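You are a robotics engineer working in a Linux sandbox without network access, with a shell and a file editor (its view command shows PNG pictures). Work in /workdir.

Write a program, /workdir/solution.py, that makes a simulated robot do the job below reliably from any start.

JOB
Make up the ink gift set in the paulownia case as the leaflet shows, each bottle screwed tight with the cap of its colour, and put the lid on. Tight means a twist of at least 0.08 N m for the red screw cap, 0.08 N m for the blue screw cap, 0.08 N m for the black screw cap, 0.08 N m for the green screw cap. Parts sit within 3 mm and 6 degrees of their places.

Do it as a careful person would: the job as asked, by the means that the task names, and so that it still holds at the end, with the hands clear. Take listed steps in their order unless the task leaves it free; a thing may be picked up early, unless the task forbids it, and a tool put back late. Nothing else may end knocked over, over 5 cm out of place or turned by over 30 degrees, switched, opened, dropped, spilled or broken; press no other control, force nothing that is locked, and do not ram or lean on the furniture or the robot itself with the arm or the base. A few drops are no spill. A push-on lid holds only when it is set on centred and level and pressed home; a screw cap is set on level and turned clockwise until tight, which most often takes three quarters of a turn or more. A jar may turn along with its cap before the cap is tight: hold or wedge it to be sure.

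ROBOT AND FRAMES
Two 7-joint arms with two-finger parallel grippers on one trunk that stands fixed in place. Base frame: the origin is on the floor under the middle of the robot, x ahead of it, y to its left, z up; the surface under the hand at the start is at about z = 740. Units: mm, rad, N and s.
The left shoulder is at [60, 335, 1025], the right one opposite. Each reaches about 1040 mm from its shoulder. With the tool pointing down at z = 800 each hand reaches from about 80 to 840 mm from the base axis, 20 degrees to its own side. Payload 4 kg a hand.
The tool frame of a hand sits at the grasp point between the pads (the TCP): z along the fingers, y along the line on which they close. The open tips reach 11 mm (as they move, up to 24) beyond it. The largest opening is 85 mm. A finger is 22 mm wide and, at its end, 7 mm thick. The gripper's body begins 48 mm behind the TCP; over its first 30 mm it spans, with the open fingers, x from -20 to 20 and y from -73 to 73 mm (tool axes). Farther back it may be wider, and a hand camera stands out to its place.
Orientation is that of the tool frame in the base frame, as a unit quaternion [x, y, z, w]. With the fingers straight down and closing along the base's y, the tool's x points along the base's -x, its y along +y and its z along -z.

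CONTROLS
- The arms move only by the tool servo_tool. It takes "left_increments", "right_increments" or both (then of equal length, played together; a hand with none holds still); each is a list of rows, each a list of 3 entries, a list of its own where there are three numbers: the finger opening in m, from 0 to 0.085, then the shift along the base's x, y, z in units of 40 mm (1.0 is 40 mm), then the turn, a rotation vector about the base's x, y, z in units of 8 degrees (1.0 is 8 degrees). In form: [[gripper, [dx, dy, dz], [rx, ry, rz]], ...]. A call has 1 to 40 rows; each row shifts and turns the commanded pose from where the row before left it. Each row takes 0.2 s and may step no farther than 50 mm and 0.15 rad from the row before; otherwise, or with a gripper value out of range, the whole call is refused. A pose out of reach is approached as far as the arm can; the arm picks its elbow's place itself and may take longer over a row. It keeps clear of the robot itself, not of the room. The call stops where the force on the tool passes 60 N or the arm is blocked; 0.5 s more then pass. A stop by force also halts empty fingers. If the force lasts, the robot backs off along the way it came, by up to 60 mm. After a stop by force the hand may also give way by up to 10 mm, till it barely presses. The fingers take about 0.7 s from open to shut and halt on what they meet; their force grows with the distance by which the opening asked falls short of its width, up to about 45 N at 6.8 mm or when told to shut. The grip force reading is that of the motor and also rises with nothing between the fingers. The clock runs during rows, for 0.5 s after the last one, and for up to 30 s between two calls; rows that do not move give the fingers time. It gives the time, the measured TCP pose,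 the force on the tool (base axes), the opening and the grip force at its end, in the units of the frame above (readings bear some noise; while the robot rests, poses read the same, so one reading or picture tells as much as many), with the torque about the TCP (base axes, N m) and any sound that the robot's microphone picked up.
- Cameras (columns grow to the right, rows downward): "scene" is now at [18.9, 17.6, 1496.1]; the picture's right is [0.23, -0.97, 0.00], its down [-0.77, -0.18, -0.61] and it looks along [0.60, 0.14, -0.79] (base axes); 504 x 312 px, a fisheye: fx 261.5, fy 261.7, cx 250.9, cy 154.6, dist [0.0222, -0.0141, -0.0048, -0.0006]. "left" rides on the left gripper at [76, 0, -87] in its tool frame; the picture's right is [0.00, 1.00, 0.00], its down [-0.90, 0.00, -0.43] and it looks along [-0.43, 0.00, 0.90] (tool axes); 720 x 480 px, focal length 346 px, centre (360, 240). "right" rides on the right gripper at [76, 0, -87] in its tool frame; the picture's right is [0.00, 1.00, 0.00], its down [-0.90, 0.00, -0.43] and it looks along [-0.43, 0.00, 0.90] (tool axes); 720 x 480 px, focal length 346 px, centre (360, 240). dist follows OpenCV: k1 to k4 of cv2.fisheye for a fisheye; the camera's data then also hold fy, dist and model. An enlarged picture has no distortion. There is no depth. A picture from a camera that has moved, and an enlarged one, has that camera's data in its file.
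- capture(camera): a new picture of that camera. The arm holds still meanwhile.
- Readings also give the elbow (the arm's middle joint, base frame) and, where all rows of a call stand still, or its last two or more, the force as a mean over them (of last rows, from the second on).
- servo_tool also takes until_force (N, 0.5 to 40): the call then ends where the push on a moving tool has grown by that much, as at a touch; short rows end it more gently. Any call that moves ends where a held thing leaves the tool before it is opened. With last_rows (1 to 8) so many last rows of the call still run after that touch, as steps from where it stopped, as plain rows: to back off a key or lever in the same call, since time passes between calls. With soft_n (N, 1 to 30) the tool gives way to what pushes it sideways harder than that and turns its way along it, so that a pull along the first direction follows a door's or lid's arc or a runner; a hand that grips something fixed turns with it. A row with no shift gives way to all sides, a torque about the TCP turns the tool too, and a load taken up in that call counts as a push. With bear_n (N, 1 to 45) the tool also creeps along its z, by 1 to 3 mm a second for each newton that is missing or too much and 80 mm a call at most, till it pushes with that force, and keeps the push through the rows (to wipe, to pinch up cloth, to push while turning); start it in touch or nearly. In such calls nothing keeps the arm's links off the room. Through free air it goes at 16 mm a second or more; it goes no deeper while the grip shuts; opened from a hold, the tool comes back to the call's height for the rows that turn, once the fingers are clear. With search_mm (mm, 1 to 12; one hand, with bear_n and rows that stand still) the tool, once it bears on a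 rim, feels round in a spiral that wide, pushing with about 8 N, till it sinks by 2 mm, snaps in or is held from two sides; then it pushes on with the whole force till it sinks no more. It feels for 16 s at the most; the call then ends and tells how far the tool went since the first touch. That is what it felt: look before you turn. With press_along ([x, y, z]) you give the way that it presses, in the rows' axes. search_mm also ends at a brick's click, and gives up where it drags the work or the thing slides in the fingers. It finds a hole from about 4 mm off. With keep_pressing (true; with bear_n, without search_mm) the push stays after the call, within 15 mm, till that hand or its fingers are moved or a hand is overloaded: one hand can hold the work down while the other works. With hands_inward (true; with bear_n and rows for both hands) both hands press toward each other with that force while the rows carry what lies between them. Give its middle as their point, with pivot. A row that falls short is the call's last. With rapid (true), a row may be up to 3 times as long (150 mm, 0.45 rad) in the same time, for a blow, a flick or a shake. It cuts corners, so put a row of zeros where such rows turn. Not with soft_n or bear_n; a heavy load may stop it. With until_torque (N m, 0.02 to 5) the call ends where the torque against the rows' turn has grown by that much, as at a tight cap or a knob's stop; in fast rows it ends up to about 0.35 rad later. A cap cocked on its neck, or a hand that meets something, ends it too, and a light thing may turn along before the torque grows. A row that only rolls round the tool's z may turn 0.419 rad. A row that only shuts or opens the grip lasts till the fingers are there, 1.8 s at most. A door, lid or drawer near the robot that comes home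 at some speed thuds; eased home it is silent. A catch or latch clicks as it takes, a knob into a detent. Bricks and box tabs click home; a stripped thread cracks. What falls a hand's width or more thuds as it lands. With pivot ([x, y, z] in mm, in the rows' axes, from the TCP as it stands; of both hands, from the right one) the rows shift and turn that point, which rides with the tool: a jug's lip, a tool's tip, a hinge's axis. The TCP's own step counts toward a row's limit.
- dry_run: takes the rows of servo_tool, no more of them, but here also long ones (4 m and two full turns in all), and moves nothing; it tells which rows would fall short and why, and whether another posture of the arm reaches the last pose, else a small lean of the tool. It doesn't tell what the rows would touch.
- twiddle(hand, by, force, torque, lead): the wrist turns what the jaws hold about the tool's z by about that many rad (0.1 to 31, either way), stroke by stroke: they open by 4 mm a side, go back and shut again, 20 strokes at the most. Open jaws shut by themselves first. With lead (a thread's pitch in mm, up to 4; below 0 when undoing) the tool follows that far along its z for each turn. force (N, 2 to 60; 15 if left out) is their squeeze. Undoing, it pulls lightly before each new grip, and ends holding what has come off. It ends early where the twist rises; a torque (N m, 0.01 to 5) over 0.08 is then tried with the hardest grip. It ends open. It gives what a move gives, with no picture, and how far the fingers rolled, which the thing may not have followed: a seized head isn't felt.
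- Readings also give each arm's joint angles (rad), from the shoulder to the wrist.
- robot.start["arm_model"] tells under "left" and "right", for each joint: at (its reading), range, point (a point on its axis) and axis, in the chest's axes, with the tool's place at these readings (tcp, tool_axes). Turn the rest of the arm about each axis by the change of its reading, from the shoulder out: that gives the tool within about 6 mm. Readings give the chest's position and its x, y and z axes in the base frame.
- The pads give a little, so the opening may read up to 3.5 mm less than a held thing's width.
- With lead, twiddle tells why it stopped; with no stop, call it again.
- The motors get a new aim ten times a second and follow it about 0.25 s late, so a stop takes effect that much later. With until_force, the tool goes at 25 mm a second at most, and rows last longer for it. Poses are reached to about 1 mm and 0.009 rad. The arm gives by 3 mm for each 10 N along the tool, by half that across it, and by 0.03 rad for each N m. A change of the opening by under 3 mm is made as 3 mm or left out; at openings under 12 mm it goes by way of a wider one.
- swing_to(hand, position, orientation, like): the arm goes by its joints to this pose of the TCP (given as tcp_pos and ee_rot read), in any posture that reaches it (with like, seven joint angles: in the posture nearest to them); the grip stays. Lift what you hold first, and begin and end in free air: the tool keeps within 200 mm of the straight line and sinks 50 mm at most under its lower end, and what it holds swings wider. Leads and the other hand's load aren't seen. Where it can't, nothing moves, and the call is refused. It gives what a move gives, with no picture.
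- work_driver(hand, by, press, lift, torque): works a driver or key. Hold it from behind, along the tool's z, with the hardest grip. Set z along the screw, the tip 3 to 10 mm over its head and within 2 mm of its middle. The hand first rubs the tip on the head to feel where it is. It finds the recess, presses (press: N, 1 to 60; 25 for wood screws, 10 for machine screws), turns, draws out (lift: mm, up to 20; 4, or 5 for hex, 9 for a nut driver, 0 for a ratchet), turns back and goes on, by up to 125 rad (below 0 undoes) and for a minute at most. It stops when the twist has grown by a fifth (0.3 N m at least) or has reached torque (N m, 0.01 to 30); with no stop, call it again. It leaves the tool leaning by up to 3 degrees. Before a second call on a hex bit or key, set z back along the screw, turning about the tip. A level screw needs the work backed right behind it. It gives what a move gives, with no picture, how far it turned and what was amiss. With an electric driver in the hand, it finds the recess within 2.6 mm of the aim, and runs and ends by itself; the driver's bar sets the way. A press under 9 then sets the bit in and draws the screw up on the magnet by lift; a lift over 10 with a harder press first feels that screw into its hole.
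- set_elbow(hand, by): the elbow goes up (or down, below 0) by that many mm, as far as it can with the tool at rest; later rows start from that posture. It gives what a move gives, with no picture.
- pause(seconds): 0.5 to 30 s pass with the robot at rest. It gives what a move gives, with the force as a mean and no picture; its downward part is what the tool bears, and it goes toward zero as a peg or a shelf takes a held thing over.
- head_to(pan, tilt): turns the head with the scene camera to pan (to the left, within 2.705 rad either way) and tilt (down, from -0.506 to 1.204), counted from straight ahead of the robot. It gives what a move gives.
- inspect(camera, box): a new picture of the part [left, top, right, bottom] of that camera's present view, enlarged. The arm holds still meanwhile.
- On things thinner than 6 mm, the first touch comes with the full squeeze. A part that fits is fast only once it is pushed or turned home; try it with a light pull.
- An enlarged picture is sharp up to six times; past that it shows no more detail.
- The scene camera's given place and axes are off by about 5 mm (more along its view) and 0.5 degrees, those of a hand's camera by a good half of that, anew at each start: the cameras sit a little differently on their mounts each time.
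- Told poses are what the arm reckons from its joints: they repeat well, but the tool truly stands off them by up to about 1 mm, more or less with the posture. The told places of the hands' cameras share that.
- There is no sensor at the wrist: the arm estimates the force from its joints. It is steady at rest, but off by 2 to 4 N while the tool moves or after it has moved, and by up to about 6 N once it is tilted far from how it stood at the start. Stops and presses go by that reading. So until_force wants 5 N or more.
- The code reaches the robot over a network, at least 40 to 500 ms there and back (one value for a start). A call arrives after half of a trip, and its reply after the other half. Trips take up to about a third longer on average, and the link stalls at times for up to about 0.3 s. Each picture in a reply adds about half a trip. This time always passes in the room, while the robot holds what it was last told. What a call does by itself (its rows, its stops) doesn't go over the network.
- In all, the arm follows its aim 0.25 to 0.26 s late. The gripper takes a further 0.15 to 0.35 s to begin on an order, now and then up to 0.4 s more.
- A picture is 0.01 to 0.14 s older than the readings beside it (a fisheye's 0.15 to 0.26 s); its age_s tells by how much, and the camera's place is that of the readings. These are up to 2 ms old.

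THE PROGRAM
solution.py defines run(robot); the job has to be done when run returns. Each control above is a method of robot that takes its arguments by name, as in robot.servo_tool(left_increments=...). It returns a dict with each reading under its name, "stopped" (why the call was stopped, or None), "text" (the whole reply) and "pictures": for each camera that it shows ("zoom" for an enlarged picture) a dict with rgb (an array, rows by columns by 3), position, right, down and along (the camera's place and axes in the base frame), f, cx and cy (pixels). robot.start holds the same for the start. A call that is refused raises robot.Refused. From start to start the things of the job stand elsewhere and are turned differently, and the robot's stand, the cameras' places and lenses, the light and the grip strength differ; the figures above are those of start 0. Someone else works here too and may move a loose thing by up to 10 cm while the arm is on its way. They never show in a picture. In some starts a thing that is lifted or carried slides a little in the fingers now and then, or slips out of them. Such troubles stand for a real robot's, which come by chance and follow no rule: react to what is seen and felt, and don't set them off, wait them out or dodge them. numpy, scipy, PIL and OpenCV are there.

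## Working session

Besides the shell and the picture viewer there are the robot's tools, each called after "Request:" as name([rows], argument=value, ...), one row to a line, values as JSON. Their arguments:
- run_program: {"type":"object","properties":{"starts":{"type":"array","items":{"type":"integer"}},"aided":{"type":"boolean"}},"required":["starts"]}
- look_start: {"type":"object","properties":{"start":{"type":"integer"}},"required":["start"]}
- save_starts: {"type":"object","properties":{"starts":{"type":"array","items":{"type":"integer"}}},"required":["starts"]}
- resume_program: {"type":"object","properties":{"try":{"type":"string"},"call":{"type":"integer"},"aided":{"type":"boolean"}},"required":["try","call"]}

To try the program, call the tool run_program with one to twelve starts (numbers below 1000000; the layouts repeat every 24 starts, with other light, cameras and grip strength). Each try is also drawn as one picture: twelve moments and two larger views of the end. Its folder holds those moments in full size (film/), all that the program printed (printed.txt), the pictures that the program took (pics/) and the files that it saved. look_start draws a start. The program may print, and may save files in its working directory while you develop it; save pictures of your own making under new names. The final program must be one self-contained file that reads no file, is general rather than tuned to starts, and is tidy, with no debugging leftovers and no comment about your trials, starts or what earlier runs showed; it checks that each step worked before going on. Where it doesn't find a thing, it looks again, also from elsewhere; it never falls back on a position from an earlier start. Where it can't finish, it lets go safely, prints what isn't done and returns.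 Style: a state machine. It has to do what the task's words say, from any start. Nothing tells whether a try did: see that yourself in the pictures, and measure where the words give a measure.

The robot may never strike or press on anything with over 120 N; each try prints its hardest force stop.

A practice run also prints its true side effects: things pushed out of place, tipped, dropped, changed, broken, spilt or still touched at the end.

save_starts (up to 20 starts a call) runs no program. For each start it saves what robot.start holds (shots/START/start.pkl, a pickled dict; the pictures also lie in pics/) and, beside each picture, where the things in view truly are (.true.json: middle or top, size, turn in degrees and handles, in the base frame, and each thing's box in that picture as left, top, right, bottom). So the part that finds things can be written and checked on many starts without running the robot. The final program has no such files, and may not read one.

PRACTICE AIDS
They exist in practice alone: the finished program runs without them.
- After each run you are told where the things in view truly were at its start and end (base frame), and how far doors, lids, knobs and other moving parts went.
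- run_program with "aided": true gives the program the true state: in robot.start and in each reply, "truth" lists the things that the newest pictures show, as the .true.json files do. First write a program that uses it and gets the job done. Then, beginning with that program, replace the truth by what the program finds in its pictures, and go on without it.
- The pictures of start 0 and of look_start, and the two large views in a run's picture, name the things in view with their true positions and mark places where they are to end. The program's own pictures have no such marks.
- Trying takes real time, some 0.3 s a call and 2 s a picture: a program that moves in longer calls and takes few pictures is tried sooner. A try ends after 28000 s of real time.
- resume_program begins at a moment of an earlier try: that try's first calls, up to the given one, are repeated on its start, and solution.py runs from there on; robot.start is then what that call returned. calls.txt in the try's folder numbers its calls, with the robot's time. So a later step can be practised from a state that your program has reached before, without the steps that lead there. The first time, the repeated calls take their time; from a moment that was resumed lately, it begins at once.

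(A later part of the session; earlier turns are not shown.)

Request:
run_program(starts=[24,25,26,27,28,29,30,31,32,33], aided=true)

```text
start 24: the program ran to its end; ended at 1330 s after 726 calls; force stops 0; side effects: none; picture: runs/027_start24/film.png
truly, at the start (base frame, mm): long divider middle [711.0, 288.0, 763.0], turned -97.0 degrees; short divider middle [677.0, 383.0, 763.0], turned -7.0 degrees; short divider middle [670.0, 323.0, 763.0], turned -7.0 degrees; short divider middle [664.0, 264.0, 763.0], turned -7.0 degrees; short divider middle [657.0, 204.0, 763.0], turned -7.0 degrees; square red ink bottle middle [543.0, 312.0, 765.0], turned -92.0 degrees; square blue ink bottle middle [396.0, -108.0, 765.0], turned 178.0 degrees; square black ink bottle middle [660.0, 82.0, 765.0], turned 67.0 degrees; square green ink bottle middle [418.0, 340.0, 765.0], turned -108.0 degrees; porcelain rinse cup middle [408.0, -222.0, 764.0], turned 169.0 degrees; flocked pen bed middle [558.0, -406.0, 752.0], turned -138.0 degrees; gift glass pen middle [701.0, -34.0, 757.0], turned -127.0 degrees; paulownia case lid middle [835.0, -385.0, 766.0], turned 68.0 degrees; red screw cap middle [369.0, -385.0, 748.0], turned -126.0 degrees; blue screw cap middle [439.0, 87.0, 748.0], turned -161.0 degrees; black screw cap middle [678.0, -159.0, 748.0], turned 72.0 degrees
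truly, at the end (base frame, mm): long divider middle [570.0, -13.0, 760.0], turned -91.0 degrees; short divider middle [546.0, 60.0, 760.0], turned -1.0 degrees; short divider middle [546.0, 12.0, 760.0], turned 179.0 degrees; short divider middle [657.0, 205.0, 763.0], turned -7.0 degrees; square red ink bottle middle [547.0, 85.0, 770.0], turned -91.0 degrees; square blue ink bottle middle [396.0, -108.0, 765.0], turned 178.0 degrees; square black ink bottle middle [660.0, 82.0, 765.0], turned 67.0 degrees; square green ink bottle middle [418.0, 340.0, 765.0], turned -108.0 degrees; porcelain rinse cup middle [408.0, -222.0, 764.0], turned 169.0 degrees; flocked pen bed middle [590.0, -13.0, 757.0], turned -91.0 degrees; gift glass pen middle [591.0, -18.0, 767.0], turned -92.0 degrees; paulownia case lid middle [835.0, -385.0, 766.0], turned 68.0 degrees; red screw cap middle [547.0, 85.0, 796.0], turned 6.0 degrees; blue screw cap middle [439.0, 87.0, 748.0], turned -161.0 degrees; black screw cap middle [678.0, -159.0, 748.0], turned 72.0 degrees
The long divider slipped out of the fingers during PRESENT.
The short divider 1 slipped out of the fingers during PRESENT.
The short divider 2 slipped out of the fingers during PRESENT.
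Giving up: CHECK keeps failing.
Not done: short divider 3, short divider 4, pen, blue bottle, black bottle, green bottle, red cap, blue cap, black cap, green cap, cup, lid

start 25: the program ran to its end; ended at 1192 s after 564 calls; force stops 0; side effects: none; picture: runs/027_start25/film.png
truly, at the start (base frame, mm): long divider middle [728.0, 176.0, 763.0], turned -92.0 degrees; short divider middle [687.0, 268.0, 763.0], turned -2.0 degrees; short divider middle [685.0, 208.0, 763.0], turned -2.0 degrees; short divider middle [683.0, 148.0, 763.0], turned -2.0 degrees; short divider middle [681.0, 88.0, 763.0], turned -2.0 degrees; square red ink bottle middle [509.0, 182.0, 765.0], turned 111.0 degrees; square blue ink bottle middle [573.0, 325.0, 765.0], turned 19.0 degrees; square black ink bottle middle [433.0, 422.0, 765.0], turned -115.0 degrees; square green ink bottle middle [692.0, 401.0, 765.0], turned 130.0 degrees; porcelain rinse cup middle [369.0, -119.0, 764.0], turned -15.0 degrees; flocked pen bed middle [581.0, -364.0, 752.0], turned -88.0 degrees; gift glass pen middle [680.0, -150.0, 757.0], turned -79.0 degrees; paulownia case lid middle [728.0, -389.0, 766.0], turned -70.0 degrees; red screw cap middle [428.0, -61.0, 748.0], turned -61.0 degrees; blue screw cap middle [465.0, -275.0, 748.0], turned -73.0 degrees; black screw cap middle [474.0, -418.0, 748.0], turned 140.0 degrees
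truly, at the end (base frame, mm): long divider middle [557.0, -50.0, 760.0], turned -90.0 degrees; short divider middle [532.0, 23.0, 760.0], turned 0.0 degrees; short divider middle [532.0, -26.0, 760.0], turned -180.0 degrees; short divider middle [683.0, 147.0, 763.0], turned -2.0 degrees; short divider middle [681.0, 87.0, 763.0], turned -2.0 degrees; square red ink bottle middle [533.0, 47.0, 770.0], turned -91.0 degrees; square blue ink bottle middle [573.0, 325.0, 765.0], turned 19.0 degrees; square black ink bottle middle [433.0, 422.0, 765.0], turned -115.0 degrees; square green ink bottle middle [692.0, 401.0, 765.0], turned 130.0 degrees; porcelain rinse cup middle [369.0, -119.0, 764.0], turned -15.0 degrees; flocked pen bed middle [577.0, -50.0, 757.0], turned -90.0 degrees; gift glass pen middle [578.0, -52.0, 767.0], turned 0.0 degrees; paulownia case lid middle [728.0, -389.0, 766.0], turned -70.0 degrees; red screw cap middle [533.0, 47.0, 796.0], turned -50.0 degrees; blue screw cap middle [465.0, -275.0, 748.0], turned -73.0 degrees; black screw cap middle [474.0, -418.0, 748.0], turned 140.0 degrees
The long divider slipped out of the fingers during PRESENT.
The short divider 1 slipped out of the fingers during PRESENT.
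The short divider 2 slipped out of the fingers during PRESENT.
Not done: short divider 3, short divider 4, blue bottle, black bottle, green bottle, red cap, blue cap, black cap, green cap, cup, lid

start 26: the program ran to its end; ended at 1037 s after 569 calls; force stops 0; side effects: none; picture: runs/027_start26/film.png
truly, at the start (base frame, mm): long divider middle [683.0, 353.0, 763.0], turned -82.0 degrees; short divider middle [627.0, 436.0, 763.0], turned 8.0 degrees; short divider middle [635.0, 376.0, 763.0], turned 8.0 degrees; short divider middle [644.0, 317.0, 763.0], turned 8.0 degrees; short divider middle [652.0, 257.0, 763.0], turned 8.0 degrees; square red ink bottle middle [420.0, -70.0, 765.0], turned 100.0 degrees; square blue ink bottle middle [422.0, 357.0, 765.0], turned 86.0 degrees; square black ink bottle middle [513.0, 544.0, 765.0], turned -130.0 degrees; square green ink bottle middle [525.0, 421.0, 765.0], turned -3.0 degrees; porcelain rinse cup middle [748.0, -45.0, 764.0], turned 109.0 degrees; flocked pen bed middle [432.0, -192.0, 752.0], turned 165.0 degrees; gift glass pen middle [696.0, 86.0, 757.0], turned -96.0 degrees; paulownia case lid middle [770.0, -347.0, 766.0], turned -16.0 degrees; red screw cap middle [381.0, -363.0, 748.0], turned -21.0 degrees; blue screw cap middle [599.0, -121.0, 748.0], turned -126.0 degrees; black screw cap middle [423.0, -273.0, 748.0], turned 47.0 degrees
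truly, at the end (base frame, mm): long divider middle [547.0, 54.0, 760.0], turned -90.0 degrees; short divider middle [523.0, 128.0, 760.0], turned -1.0 degrees; short divider middle [522.0, 79.0, 760.0], turned 0.0 degrees; short divider middle [643.0, 317.0, 763.0], turned 8.0 degrees; short divider middle [651.0, 257.0, 763.0], turned 8.0 degrees; square red ink bottle middle [523.0, 152.0, 770.0], turned -91.0 degrees; square blue ink bottle middle [422.0, 357.0, 765.0], turned 86.0 degrees; square black ink bottle middle [513.0, 544.0, 765.0], turned -130.0 degrees; square green ink bottle middle [525.0, 421.0, 765.0], turned -3.0 degrees; porcelain rinse cup middle [748.0, -45.0, 764.0], turned 109.0 degrees; flocked pen bed middle [566.0, 55.0, 757.0], turned -90.0 degrees; gift glass pen middle [565.0, 52.0, 767.0], turned 0.0 degrees; paulownia case lid middle [770.0, -347.0, 766.0], turned -16.0 degrees; red screw cap middle [523.0, 152.0, 796.0], turned 11.0 degrees; blue screw cap middle [599.0, -121.0, 748.0], turned -126.0 degrees; black screw cap middle [423.0, -273.0, 748.0], turned 47.0 degrees
The long divider slipped out of the fingers during PRESENT.
The short divider 1 slipped out of the fingers during PRESENT.
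The short divider 2 slipped out of the fingers during PRESENT.
Not done: short divider 3, short divider 4, blue bottle, black bottle, green bottle, red cap, blue cap, black cap, green cap, cup, lid

start 27: the program ran to its end; ended at 1351 s after 687 calls; force stops 0; side effects: none; picture: runs/027_start27/film.png
truly, at the start (base frame, mm): long divider middle [801.0, 239.0, 763.0], turned -96.0 degrees; short divider middle [766.0, 333.0, 763.0], turned -6.0 degrees; short divider middle [754.0, 214.0, 763.0], turned -6.0 degrees; short divider middle [748.0, 154.0, 763.0], turned -6.0 degrees; square red ink bottle middle [403.0, 37.0, 765.0], turned 176.0 degrees; square blue ink bottle middle [555.0, 184.0, 765.0], turned 93.0 degrees; square black ink bottle middle [467.0, 437.0, 765.0], turned 165.0 degrees; square green ink bottle middle [663.0, 166.0, 765.0], turned 16.0 degrees; porcelain rinse cup middle [607.0, -339.0, 764.0], turned -6.0 degrees; flocked pen bed middle [546.0, -518.0, 752.0], turned 156.0 degrees; gift glass pen middle [723.0, 10.0, 757.0], turned -95.0 degrees; paulownia case lid middle [762.0, -345.0, 766.0], turned 95.0 degrees; red screw cap middle [461.0, 11.0, 748.0], turned -52.0 degrees; blue screw cap middle [482.0, -115.0, 748.0], turned -21.0 degrees; black screw cap middle [479.0, -284.0, 748.0], turned -118.0 degrees; green screw cap middle [557.0, -415.0, 748.0], turned 86.0 degrees
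truly, at the end (base frame, mm): long divider middle [608.0, -22.0, 760.0], turned -88.0 degrees; short divider middle [582.0, 50.0, 760.0], turned -179.0 degrees; short divider middle [583.0, 1.0, 760.0], turned 1.0 degrees; short divider middle [754.0, 213.0, 763.0], turned -6.0 degrees; short divider middle [748.0, 154.0, 763.0], turned -6.0 degrees; square red ink bottle middle [580.0, 74.0, 770.0], turned -88.0 degrees; square blue ink bottle middle [555.0, 184.0, 765.0], turned 93.0 degrees; square black ink bottle middle [467.0, 437.0, 765.0], turned 165.0 degrees; square green ink bottle middle [663.0, 166.0, 765.0], turned 16.0 degrees; porcelain rinse cup middle [607.0, -339.0, 764.0], turned -6.0 degrees; flocked pen bed middle [629.0, -21.0, 757.0], turned -88.0 degrees; gift glass pen middle [629.0, -25.0, 767.0], turned -89.0 degrees; paulownia case lid middle [762.0, -345.0, 766.0], turned 95.0 degrees; red screw cap middle [580.0, 74.0, 796.0], turned 63.0 degrees; blue screw cap middle [482.0, -115.0, 748.0], turned -21.0 degrees; black screw cap middle [479.0, -284.0, 748.0], turned -118.0 degrees
The long divider slipped out of the fingers during PRESENT.
The short divider 1 slipped out of the fingers during PRESENT.
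The short divider 2 slipped out of the fingers during PRESENT.
Giving up: CHECK keeps failing.
Not done: short divider 3, short divider 4, pen, blue bottle, black bottle, green bottle, red cap, blue cap, black cap, green cap, cup, lid

start 28: the program ran to its end; ended at 1350 s after 661 calls; force stops 0; side effects: none; picture: runs/027_start28/film.png
truly, at the start (base frame, mm): long divider middle [737.0, 286.0, 763.0], turned -77.0 degrees; short divider middle [674.0, 364.0, 763.0], turned 13.0 degrees; short divider middle [687.0, 305.0, 763.0], turned 13.0 degrees; short divider middle [700.0, 247.0, 763.0], turned 13.0 degrees; short divider middle [714.0, 188.0, 763.0], turned 13.0 degrees; square red ink bottle middle [413.0, -111.0, 765.0], turned 156.0 degrees; square blue ink bottle middle [301.0, 266.0, 765.0], turned 81.0 degrees; square black ink bottle middle [497.0, 355.0, 765.0], turned 74.0 degrees; square green ink bottle middle [539.0, 505.0, 765.0], turned 30.0 degrees; porcelain rinse cup middle [535.0, -367.0, 764.0], turned 108.0 degrees; flocked pen bed middle [634.0, -455.0, 752.0], turned -3.0 degrees; gift glass pen middle [642.0, -36.0, 757.0], turned -86.0 degrees; paulownia case lid middle [728.0, -346.0, 766.0], turned -2.0 degrees; red screw cap middle [497.0, -286.0, 748.0], turned -9.0 degrees; blue screw cap middle [723.0, -17.0, 748.0], turned 25.0 degrees; black screw cap middle [434.0, -494.0, 748.0], turned 148.0 degrees
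truly, at the end (base frame, mm): long divider middle [547.0, -113.0, 760.0], turned -92.0 degrees; short divider middle [524.0, -39.0, 760.0], turned -2.0 degrees; short divider middle [523.0, -88.0, 760.0], turned 178.0 degrees; square red ink bottle middle [526.0, -14.0, 770.0], turned -92.0 degrees; square blue ink bottle middle [301.0, 266.0, 765.0], turned 81.0 degrees; square black ink bottle middle [497.0, 355.0, 765.0], turned 74.0 degrees; square green ink bottle middle [539.0, 505.0, 765.0], turned 30.0 degrees; porcelain rinse cup middle [535.0, -367.0, 764.0], turned 108.0 degrees; flocked pen bed middle [567.0, -115.0, 757.0], turned -92.0 degrees; gift glass pen middle [570.0, -99.0, 773.0], turned 2.0 degrees; paulownia case lid middle [728.0, -346.0, 766.0], turned -2.0 degrees; red screw cap middle [526.0, -14.0, 796.0], turned 151.0 degrees; blue screw cap middle [723.0, -17.0, 748.0], turned 25.0 degrees; black screw cap middle [434.0, -494.0, 748.0], turned 148.0 degrees; green screw cap middle [381.0, -216.0, 748.0], turned -62.0 degrees
The long divider slipped out of the fingers during PRESENT.
The short divider 1 slipped out of the fingers during PRESENT.
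The short divider 2 slipped out of the fingers during PRESENT.
The case isn't seen where it stood.
The case isn't seen where it stood.
Giving up: CHECK keeps failing.
Not done: short divider 3, short divider 4, pen, blue bottle, black bottle, green bottle, red cap, blue cap, black cap, green cap, cup, lid

start 29: the program ran to its end; ended at 1050 s after 591 calls; force stops 0; side effects: none; picture: runs/027_start29/film.png
truly, at the start (base frame, mm): long divider middle [714.0, 395.0, 763.0], turned -95.0 degrees; short divider middle [678.0, 489.0, 763.0], turned -5.0 degrees; short divider middle [672.0, 429.0, 763.0], turned -5.0 degrees; short divider middle [667.0, 369.0, 763.0], turned -5.0 degrees; short divider middle [662.0, 309.0, 763.0], turned -5.0 degrees; square red ink bottle middle [439.0, 92.0, 765.0], turned 157.0 degrees; square blue ink bottle middle [759.0, 73.0, 765.0], turned -60.0 degrees; square black ink bottle middle [564.0, 325.0, 765.0], turned -66.0 degrees; square green ink bottle middle [526.0, 411.0, 765.0], turned -169.0 degrees; porcelain rinse cup middle [304.0, 18.0, 764.0], turned -47.0 degrees; flocked pen bed middle [442.0, -216.0, 752.0], turned -151.0 degrees; gift glass pen middle [682.0, 69.0, 757.0], turned -88.0 degrees; paulownia case lid middle [778.0, -240.0, 766.0], turned -15.0 degrees; red screw cap middle [440.0, -371.0, 748.0], turned 154.0 degrees; blue screw cap middle [690.0, -66.0, 748.0], turned -81.0 degrees; black screw cap middle [559.0, -83.0, 748.0], turned 85.0 degrees
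truly, at the end (base frame, mm): long divider middle [537.0, 103.0, 760.0], turned -93.0 degrees; short divider middle [517.0, 178.0, 760.0], turned -4.0 degrees; short divider middle [514.0, 130.0, 760.0], turned 176.0 degrees; short divider middle [667.0, 368.0, 763.0], turned -5.0 degrees; short divider middle [662.0, 308.0, 763.0], turned -5.0 degrees; square red ink bottle middle [519.0, 202.0, 770.0], turned -93.0 degrees; square blue ink bottle middle [759.0, 73.0, 765.0], turned -60.0 degrees; square black ink bottle middle [564.0, 325.0, 765.0], turned -66.0 degrees; square green ink bottle middle [526.0, 411.0, 765.0], turned -169.0 degrees; porcelain rinse cup middle [304.0, 18.0, 764.0], turned -47.0 degrees; flocked pen bed middle [557.0, 103.0, 757.0], turned -93.0 degrees; gift glass pen middle [558.0, 100.0, 767.0], turned -4.0 degrees; paulownia case lid middle [778.0, -240.0, 766.0], turned -15.0 degrees; red screw cap middle [519.0, 202.0, 796.0], turned -35.0 degrees; black screw cap middle [559.0, -83.0, 748.0], turned 85.0 degrees; green screw cap middle [437.0, -37.0, 748.0], turned -144.0 degrees
The long divider slipped out of the fingers during PRESENT.
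The short divider 1 slipped out of the fingers during PRESENT.
The short divider 2 slipped out of the fingers during PRESENT.
The red cap isn't seen where it was expected.
Not done: short divider 3, short divider 4, blue bottle, black bottle, green bottle, red cap, blue cap, black cap, green cap, cup, lid

start 30: the program ran to its end; ended at 1086 s after 614 calls; force stops 0; side effects: none; picture: runs/027_start30/film.png
truly, at the start (base frame, mm): long divider middle [760.0, 425.0, 763.0], turned -89.0 degrees; short divider middle [715.0, 515.0, 763.0], turned 1.0 degrees; short divider middle [716.0, 455.0, 763.0], turned 1.0 degrees; short divider middle [717.0, 395.0, 763.0], turned 1.0 degrees; short divider middle [717.0, 335.0, 763.0], turned 1.0 degrees; square red ink bottle middle [415.0, 398.0, 765.0], turned 134.0 degrees; square blue ink bottle middle [599.0, 307.0, 765.0], turned -180.0 degrees; square black ink bottle middle [408.0, 305.0, 765.0], turned -163.0 degrees; square green ink bottle middle [523.0, 320.0, 765.0], turned 48.0 degrees; porcelain rinse cup middle [677.0, -75.0, 764.0], turned -179.0 degrees; flocked pen bed middle [598.0, -233.0, 752.0], turned 115.0 degrees; gift glass pen middle [672.0, 40.0, 757.0], turned -102.0 degrees; paulownia case lid middle [793.0, -306.0, 766.0], turned -117.0 degrees; red screw cap middle [487.0, -80.0, 748.0], turned -2.0 degrees; blue screw cap middle [741.0, -44.0, 748.0], turned 77.0 degrees; black screw cap middle [381.0, 25.0, 748.0], turned 64.0 degrees
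truly, at the end (base frame, mm): long divider middle [562.0, 109.0, 760.0], turned -90.0 degrees; short divider middle [537.0, 183.0, 760.0], turned -1.0 degrees; short divider middle [537.0, 134.0, 760.0], turned -1.0 degrees; short divider middle [717.0, 395.0, 763.0], turned 1.0 degrees; short divider middle [718.0, 335.0, 763.0], turned 1.0 degrees; square red ink bottle middle [538.0, 208.0, 770.0], turned -91.0 degrees; square blue ink bottle middle [599.0, 307.0, 765.0], turned -180.0 degrees; square black ink bottle middle [408.0, 305.0, 765.0], turned -163.0 degrees; square green ink bottle middle [523.0, 320.0, 765.0], turned 48.0 degrees; porcelain rinse cup middle [677.0, -75.0, 764.0], turned -179.0 degrees; flocked pen bed middle [582.0, 110.0, 757.0], turned -90.0 degrees; gift glass pen middle [583.0, 106.0, 767.0], turned -2.0 degrees; paulownia case lid middle [793.0, -306.0, 766.0], turned -117.0 degrees; red screw cap middle [538.0, 208.0, 796.0], turned 11.0 degrees; blue screw cap middle [741.0, -44.0, 748.0], turned 77.0 degrees; black screw cap middle [381.0, 25.0, 748.0], turned 64.0 degrees
The long divider slipped out of the fingers during PRESENT.
The short divider 1 slipped out of the fingers during PRESENT.
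The short divider 2 slipped out of the fingers during PRESENT.
Not done: short divider 3, short divider 4, blue bottle, black bottle, green bottle, red cap, blue cap, black cap, green cap, cup, lid

start 31: the program ran to its end; ended at 1596 s after 782 calls; force stops 0; side effects: none; picture: runs/027_start31/film.png
truly, at the start (base frame, mm): long divider middle [714.0, 371.0, 763.0], turned -94.0 degrees; short divider middle [677.0, 465.0, 763.0], turned -4.0 degrees; short divider middle [672.0, 405.0, 763.0], turned -4.0 degrees; short divider middle [667.0, 345.0, 763.0], turned -4.0 degrees; short divider middle [663.0, 285.0, 763.0], turned -4.0 degrees; square red ink bottle middle [570.0, 281.0, 765.0], turned 180.0 degrees; square blue ink bottle middle [477.0, 372.0, 765.0], turned -67.0 degrees; square black ink bottle middle [793.0, 325.0, 765.0], turned 16.0 degrees; square green ink bottle middle [519.0, 486.0, 765.0], turned 31.0 degrees; porcelain rinse cup middle [579.0, -139.0, 764.0], turned 86.0 degrees; flocked pen bed middle [467.0, -437.0, 752.0], turned -71.0 degrees; gift glass pen middle [672.0, 61.0, 757.0], turned -89.0 degrees; paulownia case lid middle [675.0, -316.0, 766.0], turned -96.0 degrees; red screw cap middle [657.0, -86.0, 748.0], turned -61.0 degrees; blue screw cap middle [741.0, 141.0, 748.0], turned -19.0 degrees; black screw cap middle [774.0, -256.0, 748.0], turned 112.0 degrees
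truly, at the end (base frame, mm): long divider middle [563.0, 25.0, 760.0], turned -89.0 degrees; short divider middle [486.0, 298.0, 742.0], turned -96.0 degrees; short divider middle [538.0, 49.0, 760.0], turned 1.0 degrees; short divider middle [662.0, 285.0, 763.0], turned -4.0 degrees; square red ink bottle middle [536.0, 120.0, 770.0], turned -89.0 degrees; square blue ink bottle middle [477.0, 372.0, 765.0], turned -67.0 degrees; square black ink bottle middle [793.0, 325.0, 765.0], turned 16.0 degrees; square green ink bottle middle [519.0, 486.0, 765.0], turned 31.0 degrees; porcelain rinse cup middle [579.0, -139.0, 764.0], turned 86.0 degrees; flocked pen bed middle [584.0, 24.0, 757.0], turned -89.0 degrees; gift glass pen middle [582.0, 28.0, 769.0], turned -177.0 degrees; paulownia case lid middle [675.0, -316.0, 766.0], turned -96.0 degrees; red screw cap middle [536.0, 120.0, 796.0], turned 4.0 degrees; blue screw cap middle [741.0, 141.0, 748.0], turned -19.0 degrees; green screw cap middle [342.0, -22.0, 748.0], turned -55.0 degrees
The long divider slipped out of the fingers during PRESENT.
The short divider 1 slipped out of the fingers during PRESENT.
The short divider 1 isn't seen where it was expected.
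The short divider 1 isn't seen where it was expected.
The short divider 1 isn't seen where it was expected.
The short divider 2 slipped out of the fingers during PRESENT.
Not done: short divider 1, short divider 3, short divider 4, blue bottle, black bottle, green bottle, red cap, blue cap, black cap, green cap, cup, lid

start 32: the program ran to its end; ended at 2176 s after 1118 calls; force stops 0; side effects: none; picture: runs/027_start32/film.png
truly, at the start (base frame, mm): long divider middle [713.0, 358.0, 763.0], turned -90.0 degrees; short divider middle [669.0, 448.0, 763.0], turned 0.0 degrees; short divider middle [669.0, 388.0, 763.0], turned 0.0 degrees; short divider middle [669.0, 328.0, 763.0], turned 0.0 degrees; short divider middle [669.0, 268.0, 763.0], turned 0.0 degrees; square red ink bottle middle [513.0, 409.0, 765.0], turned -21.0 degrees; square blue ink bottle middle [647.0, 159.0, 765.0], turned 122.0 degrees; square black ink bottle middle [534.0, 239.0, 765.0], turned -59.0 degrees; square green ink bottle middle [514.0, 489.0, 765.0], turned 163.0 degrees; porcelain rinse cup middle [391.0, -98.0, 764.0], turned -63.0 degrees; flocked pen bed middle [562.0, -297.0, 752.0], turned 2.0 degrees; gift glass pen middle [645.0, 13.0, 757.0], turned -80.0 degrees; paulownia case lid middle [842.0, -313.0, 766.0], turned 146.0 degrees; red screw cap middle [475.0, -199.0, 748.0], turned 108.0 degrees; blue screw cap middle [705.0, -76.0, 748.0], turned -115.0 degrees; black screw cap middle [777.0, -54.0, 748.0], turned -53.0 degrees
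truly, at the end (base frame, mm): long divider middle [639.0, 18.0, 742.0], turned -81.0 degrees; short divider middle [542.0, -26.0, 760.0], turned -54.0 degrees; short divider middle [551.0, -54.0, 760.0], turned -177.0 degrees; square red ink bottle middle [555.0, 10.0, 770.0], turned -87.0 degrees; square blue ink bottle middle [648.0, 160.0, 765.0], turned 119.0 degrees; square black ink bottle middle [534.0, 239.0, 765.0], turned -59.0 degrees; square green ink bottle middle [514.0, 489.0, 765.0], turned 163.0 degrees; porcelain rinse cup middle [391.0, -98.0, 764.0], turned -63.0 degrees; flocked pen bed middle [597.0, -78.0, 757.0], turned -87.0 degrees; gift glass pen middle [597.0, -68.0, 769.0], turned 1.0 degrees; paulownia case lid middle [842.0, -313.0, 766.0], turned 146.0 degrees; red screw cap middle [430.0, 0.0, 748.0], turned 52.0 degrees; blue screw cap middle [705.0, -76.0, 748.0], turned -115.0 degrees; black screw cap middle [777.0, -54.0, 748.0], turned -53.0 degrees; green screw cap middle [647.0, -150.0, 748.0], turned -122.0 degrees
The long divider slipped out of the fingers during GRASP.
The long divider slipped out of the fingers during PRESENT.
The short divider 1 slipped out of the fingers during PRESENT.
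The short divider 2 slipped out of the fingers during PRESENT.
Giving up: CHECK keeps failing.
Giving up: PRESENT keeps failing.
Not done: long divider, short divider 3, short divider 4, pen, blue bottle, black bottle, green bottle, red cap, blue cap, black cap, green cap, cup, lid

start 33: the program ran to its end; ended at 1373 s after 756 calls; force stops 0; side effects: none; picture: runs/027_start33/film.png
truly, at the start (base frame, mm): long divider middle [735.0, 384.0, 763.0], turned -92.0 degrees; short divider middle [695.0, 476.0, 763.0], turned -2.0 degrees; short divider middle [693.0, 416.0, 763.0], turned -2.0 degrees; short divider middle [690.0, 356.0, 763.0], turned -2.0 degrees; short divider middle [688.0, 296.0, 763.0], turned -2.0 degrees; square red ink bottle middle [670.0, 199.0, 765.0], turned 38.0 degrees; square blue ink bottle middle [560.0, 394.0, 765.0], turned -8.0 degrees; square black ink bottle middle [554.0, 528.0, 765.0], turned -62.0 degrees; square green ink bottle middle [560.0, 333.0, 765.0], turned -2.0 degrees; porcelain rinse cup middle [754.0, 38.0, 764.0], turned -35.0 degrees; flocked pen bed middle [326.0, -296.0, 752.0], turned 127.0 degrees; gift glass pen middle [667.0, 33.0, 757.0], turned -105.0 degrees; paulownia case lid middle [732.0, -317.0, 766.0], turned -107.0 degrees; red screw cap middle [444.0, -301.0, 748.0], turned 46.0 degrees; blue screw cap middle [686.0, -78.0, 748.0], turned -30.0 degrees; black screw cap middle [453.0, 21.0, 748.0], turned -157.0 degrees
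truly, at the end (base frame, mm): long divider middle [543.0, 76.0, 760.0], turned -92.0 degrees; short divider middle [521.0, 150.0, 760.0], turned -2.0 degrees; short divider middle [519.0, 101.0, 760.0], turned 178.0 degrees; short divider middle [691.0, 357.0, 763.0], turned -2.0 degrees; short divider middle [688.0, 297.0, 763.0], turned -2.0 degrees; square red ink bottle middle [522.0, 175.0, 770.0], turned -91.0 degrees; square blue ink bottle middle [560.0, 394.0, 765.0], turned -8.0 degrees; square black ink bottle middle [554.0, 528.0, 765.0], turned -62.0 degrees; square green ink bottle middle [560.0, 333.0, 765.0], turned -2.0 degrees; porcelain rinse cup middle [754.0, 38.0, 764.0], turned -35.0 degrees; flocked pen bed middle [563.0, 74.0, 757.0], turned -92.0 degrees; gift glass pen middle [560.0, 79.0, 769.0], turned 2.0 degrees; paulownia case lid middle [732.0, -317.0, 766.0], turned -107.0 degrees; red screw cap middle [522.0, 175.0, 796.0], turned 172.0 degrees; blue screw cap middle [686.0, -78.0, 748.0], turned -30.0 degrees; black screw cap middle [453.0, 21.0, 748.0], turned -157.0 degrees
The long divider slipped out of the fingers during PRESENT.
The short divider 1 slipped out of the fingers during PRESENT.
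The short divider 2 slipped out of the fingers during PRESENT.
Giving up: CHECK keeps failing.
Not done: short divider 3, short divider 4, pen, blue bottle, black bottle, green bottle, red cap, blue cap, black cap, green cap, cup, lid
```

```bash
cd /workdir && ls && ls src dev && wc -l src/* && ls runs | tail -30
```

```text
__pycache__
dev
final_025.py
pics
runs
shots
solution.py
src
src_017
src_019
src_022
src_023
src_024
src_025
start0
view
dev:
_resume.py
base_explore.py
before_lid.py
build.sh
debug.py
ed.py
exposes.pkl
exrec.py
feet.pkl
final.py
fitcase.py
fitgen.py
fix1.npy
flow.py
hard.txt
hard2.txt
layout.py
lg.sh
lib.py
mont.py
montage0.py
pens.txt
reach.py
resume.sh
stats.py
sum.sh
t2.py
t3.py
t_anchor.py
t_cal.py
t_creep.py
t_dims.py
t_ends.py
t_exam.py
t_fk.py
t_foot.py
t_foot0.py
t_foot2.py
t_gain.py
t_glint.py
t_label.py
t_leaf.py
t_lid.py
t_nudge.py
t_over.py
t_pen.py
t_pen2.py
t_pen3.py
t_pen4.py
t_pen5.py
t_plan.py
t_plan24.py
t_refine.py
t_search.py
t_seat.py
t_short.py
t_show.py
t_slide.py
t_spark.py
t_survey.py
t_tones.py
topview.py
v0.py
x_cfg.py
x_drop.py
x_elbow.py
x_screw.py
x_screw2.py
x_stop.py
x_swing.py
x_until_cup.py

src:
00_head.py
10_geometry.py
20_things.py
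30_seeing.py
35_colours.py
37_marks.py
40_scene.py
50_hand.py
60_plan.py
70_job.py
    10 src/00_head.py
   204 src/10_geometry.py
   194 src/20_things.py
   201 src/30_seeing.py
   276 src/35_colours.py
    62 src/37_marks.py
   170 src/40_scene.py
   258 src/50_hand.py
   206 src/60_plan.py
   646 src/70_job.py
  2227 total
025_start52
025_start53
025_start54
025_start55
025_start56
025_start57
025_start58
025_start59
026_start36
026_start37
026_start38
026_start39
026_start40
026_start41
026_start42
026_start43
026_start44
026_start45
026_start46
026_start47
027_start24
027_start25
027_start26
027_start27
027_start28
027_start29
027_start30
027_start31
027_start32
027_start33
```

```bash
cd /workdir && diff -ru src_025 src | head -400
```

```text
diff -ru src_025/20_things.py src/20_things.py
--- src_025/20_things.py	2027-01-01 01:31:45.661321030 +0000
+++ src/20_things.py	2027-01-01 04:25:10.665058681 +0000
@@ -6,7 +6,7 @@
 CELL_Y, LONG_GROOVE_Y, BED_Y = -20.0, 4.5, 24.5
 CELLS = (-98.0, -49.0, 0.0, 49.0, 98.0)
 GROOVES = (-73.5, -24.5, 24.5, 73.5)
-PEN_AXIS = 4.0
+PEN_AXIS, PEN_BELLY = 4.0, (30, 0, 9)
 PALE, WALNUT = ("pale wood", "shaded pale wood", "white"), ("walnut", "shaded walnut")
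 
 
@@ -131,7 +131,7 @@
 LID = Kind(lid_shape(), width=16, tips=40, entry=8,
            marks=((lid_shape(), None), (Shape().box(both(45), both(8), (38, 52)), WALNUT)))
 DIVIDERS = (LONG_DIVIDER, SHORT_DIVIDER)
-UPSIDE_DOWN = frame((0, 0, 30), (0, np.pi, 0))  # leaves a divider the same
+UPSIDE_DOWN = frame((0, 0, 30), (0, np.pi, 0))  # leaves a divider the same but for its chamfered foot
 
 
 @dataclasses.dataclass(eq=False)
@@ -161,7 +161,7 @@
         *(Thing(f"short divider {number}", SHORT_DIVIDER, WALNUT, upright(x, CELL_Y, FLOOR, 90 * DEG))
           for number, x in enumerate(GROOVES, 1)),
         Thing("pen bed", BED, ("wine", "red"), upright(0, BED_Y, FLOOR)),
-        Thing("pen", PEN, (), upright(-2, BED_Y, FLOOR + 18)),
+        Thing("pen", PEN, (), upright(0, BED_Y, FLOOR + 18)),
         *(Thing(f"{ink[0]} bottle", BOTTLE, ink, upright(x, CELL_Y, FLOOR)) for ink, x in zip(inks, CELLS)),
         *(Thing(f"{ink[0]} cap", CAP, ink, upright(x, CELL_Y, FLOOR + 38.5)) for ink, x in zip(inks, CELLS)),
         Thing("cup", CUP, ("white",), upright(CELLS[-1], CELL_Y, FLOOR)),
diff -ru src_025/37_marks.py src/37_marks.py
--- src_025/37_marks.py	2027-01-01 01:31:45.661308670 +0000
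+++ src/37_marks.py	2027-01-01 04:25:10.663871969 +0000
@@ -30,6 +30,20 @@
     return (busy[0] - busy[1]) / (sum(busy) + 1e-6)
 
 
+def chamfer_evidence(view, shape, pose):
+    """Above zero where a divider that lies flat shows its cut corners, against the table, at its foot."""
+    half, face = shape.hull()[:, 0].max(), np.copysign(2.5, pose[2, 1])
+    along, across = np.meshgrid(*[np.arange(-1, 6, 0.5)] * 2)
+    evidence = 0.0
+    for end in (-1, 1):
+        corners = carry(pose, [np.dstack([end * (half - along), 0 * along + face, z]) for z in (across, 30 - across)])
+        brown = tones(view.sample(view.project(np.vstack(corners)))).reshape(corners.shape) @ (1, -1, 0)
+        if view.shows(corners.reshape(-1, 3)).all() and (brown[:, -1, -1] - brown[:, 0, 0]).min() > 0.4:
+            square = np.minimum(brown[:, :6, 10:].mean(2, keepdims=True), brown[:, 10:, :6].mean(1, keepdims=True))
+            evidence += (square - brown[:, :6, :6]).mean((1, 2)) @ (1, -1)
+    return evidence
+
+
 def tell_nib(views, pose):
     """The pose of the pen with that axis, with its nib at the end where the glints show it."""
     middle, along = carry(pose, PEN_AXIS * UP), pose[:3, 0]
diff -ru src_025/60_plan.py src/60_plan.py
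--- src_025/60_plan.py	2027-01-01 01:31:45.661255750 +0000
+++ src/60_plan.py	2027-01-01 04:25:10.665996053 +0000
@@ -148,14 +148,13 @@
 
 
 def second_grips(kind, held, width):
-    """The usual grips for which a hand that holds the thing so leaves room, as (merit, hold, way up)."""
+    """The usual grips for which a hand that holds the thing so leaves room, as (merit, hold)."""
     in_the_way, shape = hand_shape(width + 8).filling(8), hand_shape(kind.width + FINGER_ROOM)
-    ways_up = (np.eye(4), UPSIDE_DOWN) if kind in DIVIDERS else (np.eye(4),)
-    for (spot, yaw), way_up, shallower in itertools.product(usual_places(kind), ways_up, (0, 4, 8)):
+    for (spot, yaw), shallower in itertools.product(usual_places(kind), (0, 4, 8)):
         hold = frame((0, 0, shallower)) @ usual_grip(kind, spot, yaw)[1]
-        gap = shape.distance(carry(hold @ way_up @ inverse(held), in_the_way)).min()
+        gap = shape.distance(carry(hold @ inverse(held), in_the_way)).min()
         if gap > 1.8:
-            yield min(gap, 8) - 2 * shallower, hold, way_up
+            yield min(gap, 8) - 2 * shallower, hold
 
 
 def plan_handover(scene, giver, thing, held):
@@ -163,8 +162,8 @@
     kind, taker, giving = thing.kind, giver.other, inverse(held)
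     meeting = np.r_[free_spot(scene, thing, np.eye(4))[:2, 3].clip((420, -60), (500, 60)), MEETING_HEIGHT]
     plans = []
-    for merit, hold, way_up in second_grips(kind, held, giver.width):
-        taking = inverse(hold @ way_up)
+    for merit, hold in second_grips(kind, held, giver.width):
+        taking = inverse(hold)
         both_hands = giving[:3] + taking[:3]
         level = axes_from(giver.side * (taking - giving)[:3, 2], 0.05 * giving[:3, 0] - both_hands[:, 2])
         pose = frame(meeting) @ inverse(level)
diff -ru src_025/70_job.py src/70_job.py
--- src_025/70_job.py	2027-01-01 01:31:45.661289710 +0000
+++ src/70_job.py	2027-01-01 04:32:36.389785122 +0000
@@ -1,14 +1,17 @@
 # ---------------------------------------------------------------- the job
 
-State = enum.Enum("State", "SURVEY CALIBRATE CHOOSE FIND GRASP STAGE PRESENT ALIGN INSERT RELEASE CHECK PRESS "
-                           "SCREW BRACE REGRIP UNSCREW SEARCH SWEEP EXAMINE NUDGE HAND_OVER FIND_CASE FINISH DONE")
+State = enum.Enum("State", "SURVEY CALIBRATE CHOOSE FIND "
+                           "GRASP STAGE PRESENT ALIGN INSERT RELEASE CHECK PRESS COAX "
+                           "SCREW BRACE REGRIP UNSCREW "
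+                           "SEARCH SWEEP EXAMINE NUDGE HAND_OVER FIND_CASE FINISH DONE")
 PATIENCE = 10    # how often a state may come up for one part
 HOVER = 10.0     # gap under a part that waits over its place
 LEAD = 3.0       # of the bottles' thread, for each turn
 TWIST = 0.28     # N m at which a cap counts as tight, well above both the need and the noise
 SEATED = 2.5     # how high a part may stand and be taken as home
 PECKS = ((0, 0), (0, 0), (1, 0), (-1, 0), (0, 1), (0, -1))
-PEN_ON_REST = frame((9, 0, 13))
+PEN_ON_REST = frame((10, 0, 13))
+PEN_ON_BED = (45, 14, 12)  # how far off its place the pen can be while it lies on its bed
 SLIDES = (  # by how much better it has to fit that a part has slid in the fingers, and how far
     (0.0, slack((0.8, 1, 0.7), (0.3, 0.3, 2))),
     (0.06, slack((6, 1, 6), (0.3, 5, 6))),
@@ -46,10 +49,12 @@
             try:
                 state = getattr(self, state.name.lower())()
             except Slip:
+                print(f"The {self.part.name} slipped out of the fingers during {state.name}.")
                 trace("note", "SLIP", self.hand.pose @ self.hold)
                 self.part.pose, self.hold = self.hand.pose @ self.hold, None
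                 state = State.EXAMINE
             except CaseMoved:
+                print("The case isn't seen where it stood.")
                 state = State.FIND_CASE
             except (Blocked, ValueError, self.robot.Refused) as trouble:
                 print(f"{state.name} was interrupted: {trouble!r}")
@@ -215,10 +220,7 @@
             return State.PRESS if on and self.last is not State.PRESS else State.EXAMINE
         self.anchor(views, [(part.shape, self.target)])
         if part.kind is PEN:
-            pose, merit = glint_fit(views[0], self.target, slack((12, 3, 0), 3))
-            trace("note", "pen", inverse(self.target) @ pose, merit)
-            in_groove = merit > 0.15 and abs((inverse(scene.case.pose) @ pose)[0, 3]) < 6
-            return self.pack() if in_groove else State.EXAMINE
+            return self.check_pen(views[0])
         others = scene.solids(part)
         _, seated_share = fit(part.shape, self.target, views, slack(1.2, 1.5), others=others)
         trace("seated", views, part, self.target, _, seated_share, others)
@@ -234,6 +236,16 @@
             return self.pack()
         return State.PRESS if self.last is not State.PRESS or self.visits[State.PRESS] % 2 else State.EXAMINE
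 
+    def check_pen(self, view):
+        pose, merit = glint_fit(view, self.target, slack(PEN_ON_BED, 7))
+        trace("note", "pen", inverse(self.target) @ pose, merit)
+        trace("truth")
+        if merit < 0.15:
+            return State.EXAMINE
+        self.part.pose, off = pose, inverse(self.target) @ pose
+        limits = (2.2, 3, 3.5 * DEG) if self.visits[State.COAX] < 3 else (3.1, 3.1, 6 * DEG)
+        return self.pack() if (np.abs([*off[:2, 3], yaw_of(off)]) < limits).all() else State.COAX
+
     def press(self):
         """Presses the part home with the finger tips, and feels how high it then stands."""
         part, hand = self.part, self.hand
@@ -250,6 +262,22 @@
             return self.pack()
         return State.UNSCREW if part.kind is CAP else State.CHECK
 
+    def coax(self):
+        """Under the finger tips, rolls the pen into its groove or else slides it to the middle of that."""
+        hand, belly = self.hand, carry(self.part.pose, PEN_BELLY)
+        along, aside, _ = carry(inverse(self.target), belly) - PEN_BELLY
+        stroke = self.target[:3, :2] @ ((0, -2 * aside) if abs(aside) > 4 else (-along, 0))
+        top = pointing_down(belly + finger_reach(0) * UP, yaw_of(self.target) - np.pi / 2)
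+        self.travel(shifted(top, 35 * UP), grip=0)
+        hand.move_exactly(shifted(top, 12 * UP))
+        hand.move(shifted(top, -UP), pace=3, rest=2)
+        trace("note", "on pen", hand.pose[2, 3] - top[2, 3], hand.force)
+        self.bear(3)
+        trace("note", "on pen", hand.pose[2, 3] - top[2, 3], hand.force)
+        hand.move(shifted(hand.aim, stroke), pace=2, rest=2)
+        hand.move(shifted(hand.aim, 30 * UP), pace=12)
+        return State.CHECK
+
     def pack(self):
         self.scene.pack(self.part)
         return State.CHOOSE
@@ -314,6 +342,7 @@
 
     def search(self):
         """Looks for the part all over the table with the head: on its foot, or lying anyhow."""
+        print(f"The {self.part.name} isn't seen where it was expected.")
         self.use(None)
         maps = self.overview()
         standing = self.stand() in self.scene.survey(maps)
@@ -342,7 +371,8 @@
             return State.SEARCH
         self.tell_ends(views)
         off = inverse(self.scene.case.pose @ part.place) @ part.pose
-        in_place = norm(off[:2, 3]) < 6 and off[2, 3] < max(part.kind.entry - 12, 9) and tilt_of(off) < 10 * DEG
+        limits = PEN_ON_BED if part.kind is PEN else (5, 5, max(part.kind.entry - 12, 9))
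+        in_place = (np.abs(off[:3, 3]) < limits).all() and tilt_of(off) < 10 * DEG
         front_known = self.visits[State.ALIGN] or part.kind not in (BOTTLE, LONG_DIVIDER)
         return State.CHECK if in_place and front_known and self.last is not State.CHECK else State.GRASP
 
@@ -555,8 +585,11 @@
             yield TableMap(hand.look())
 
     def tell_ends(self, views):
-        """Settles which way round the bed or the lid lies."""
+        """Settles which way round the bed, the lid or a fallen divider lies."""
         part = self.part
+        flat = part.kind in DIVIDERS and abs(part.pose[2, 1]) > 0.97
+        if flat and sum(chamfer_evidence(view, part.shape, part.pose) for view in views) < -0.25:
+            part.pose = part.pose @ UPSIDE_DOWN
         if part.kind is BED:
             self.scene.orient(part, views)
         if part.kind is LID and sum(brand_evidence(view, part.pose) for view in views) < 0:
```

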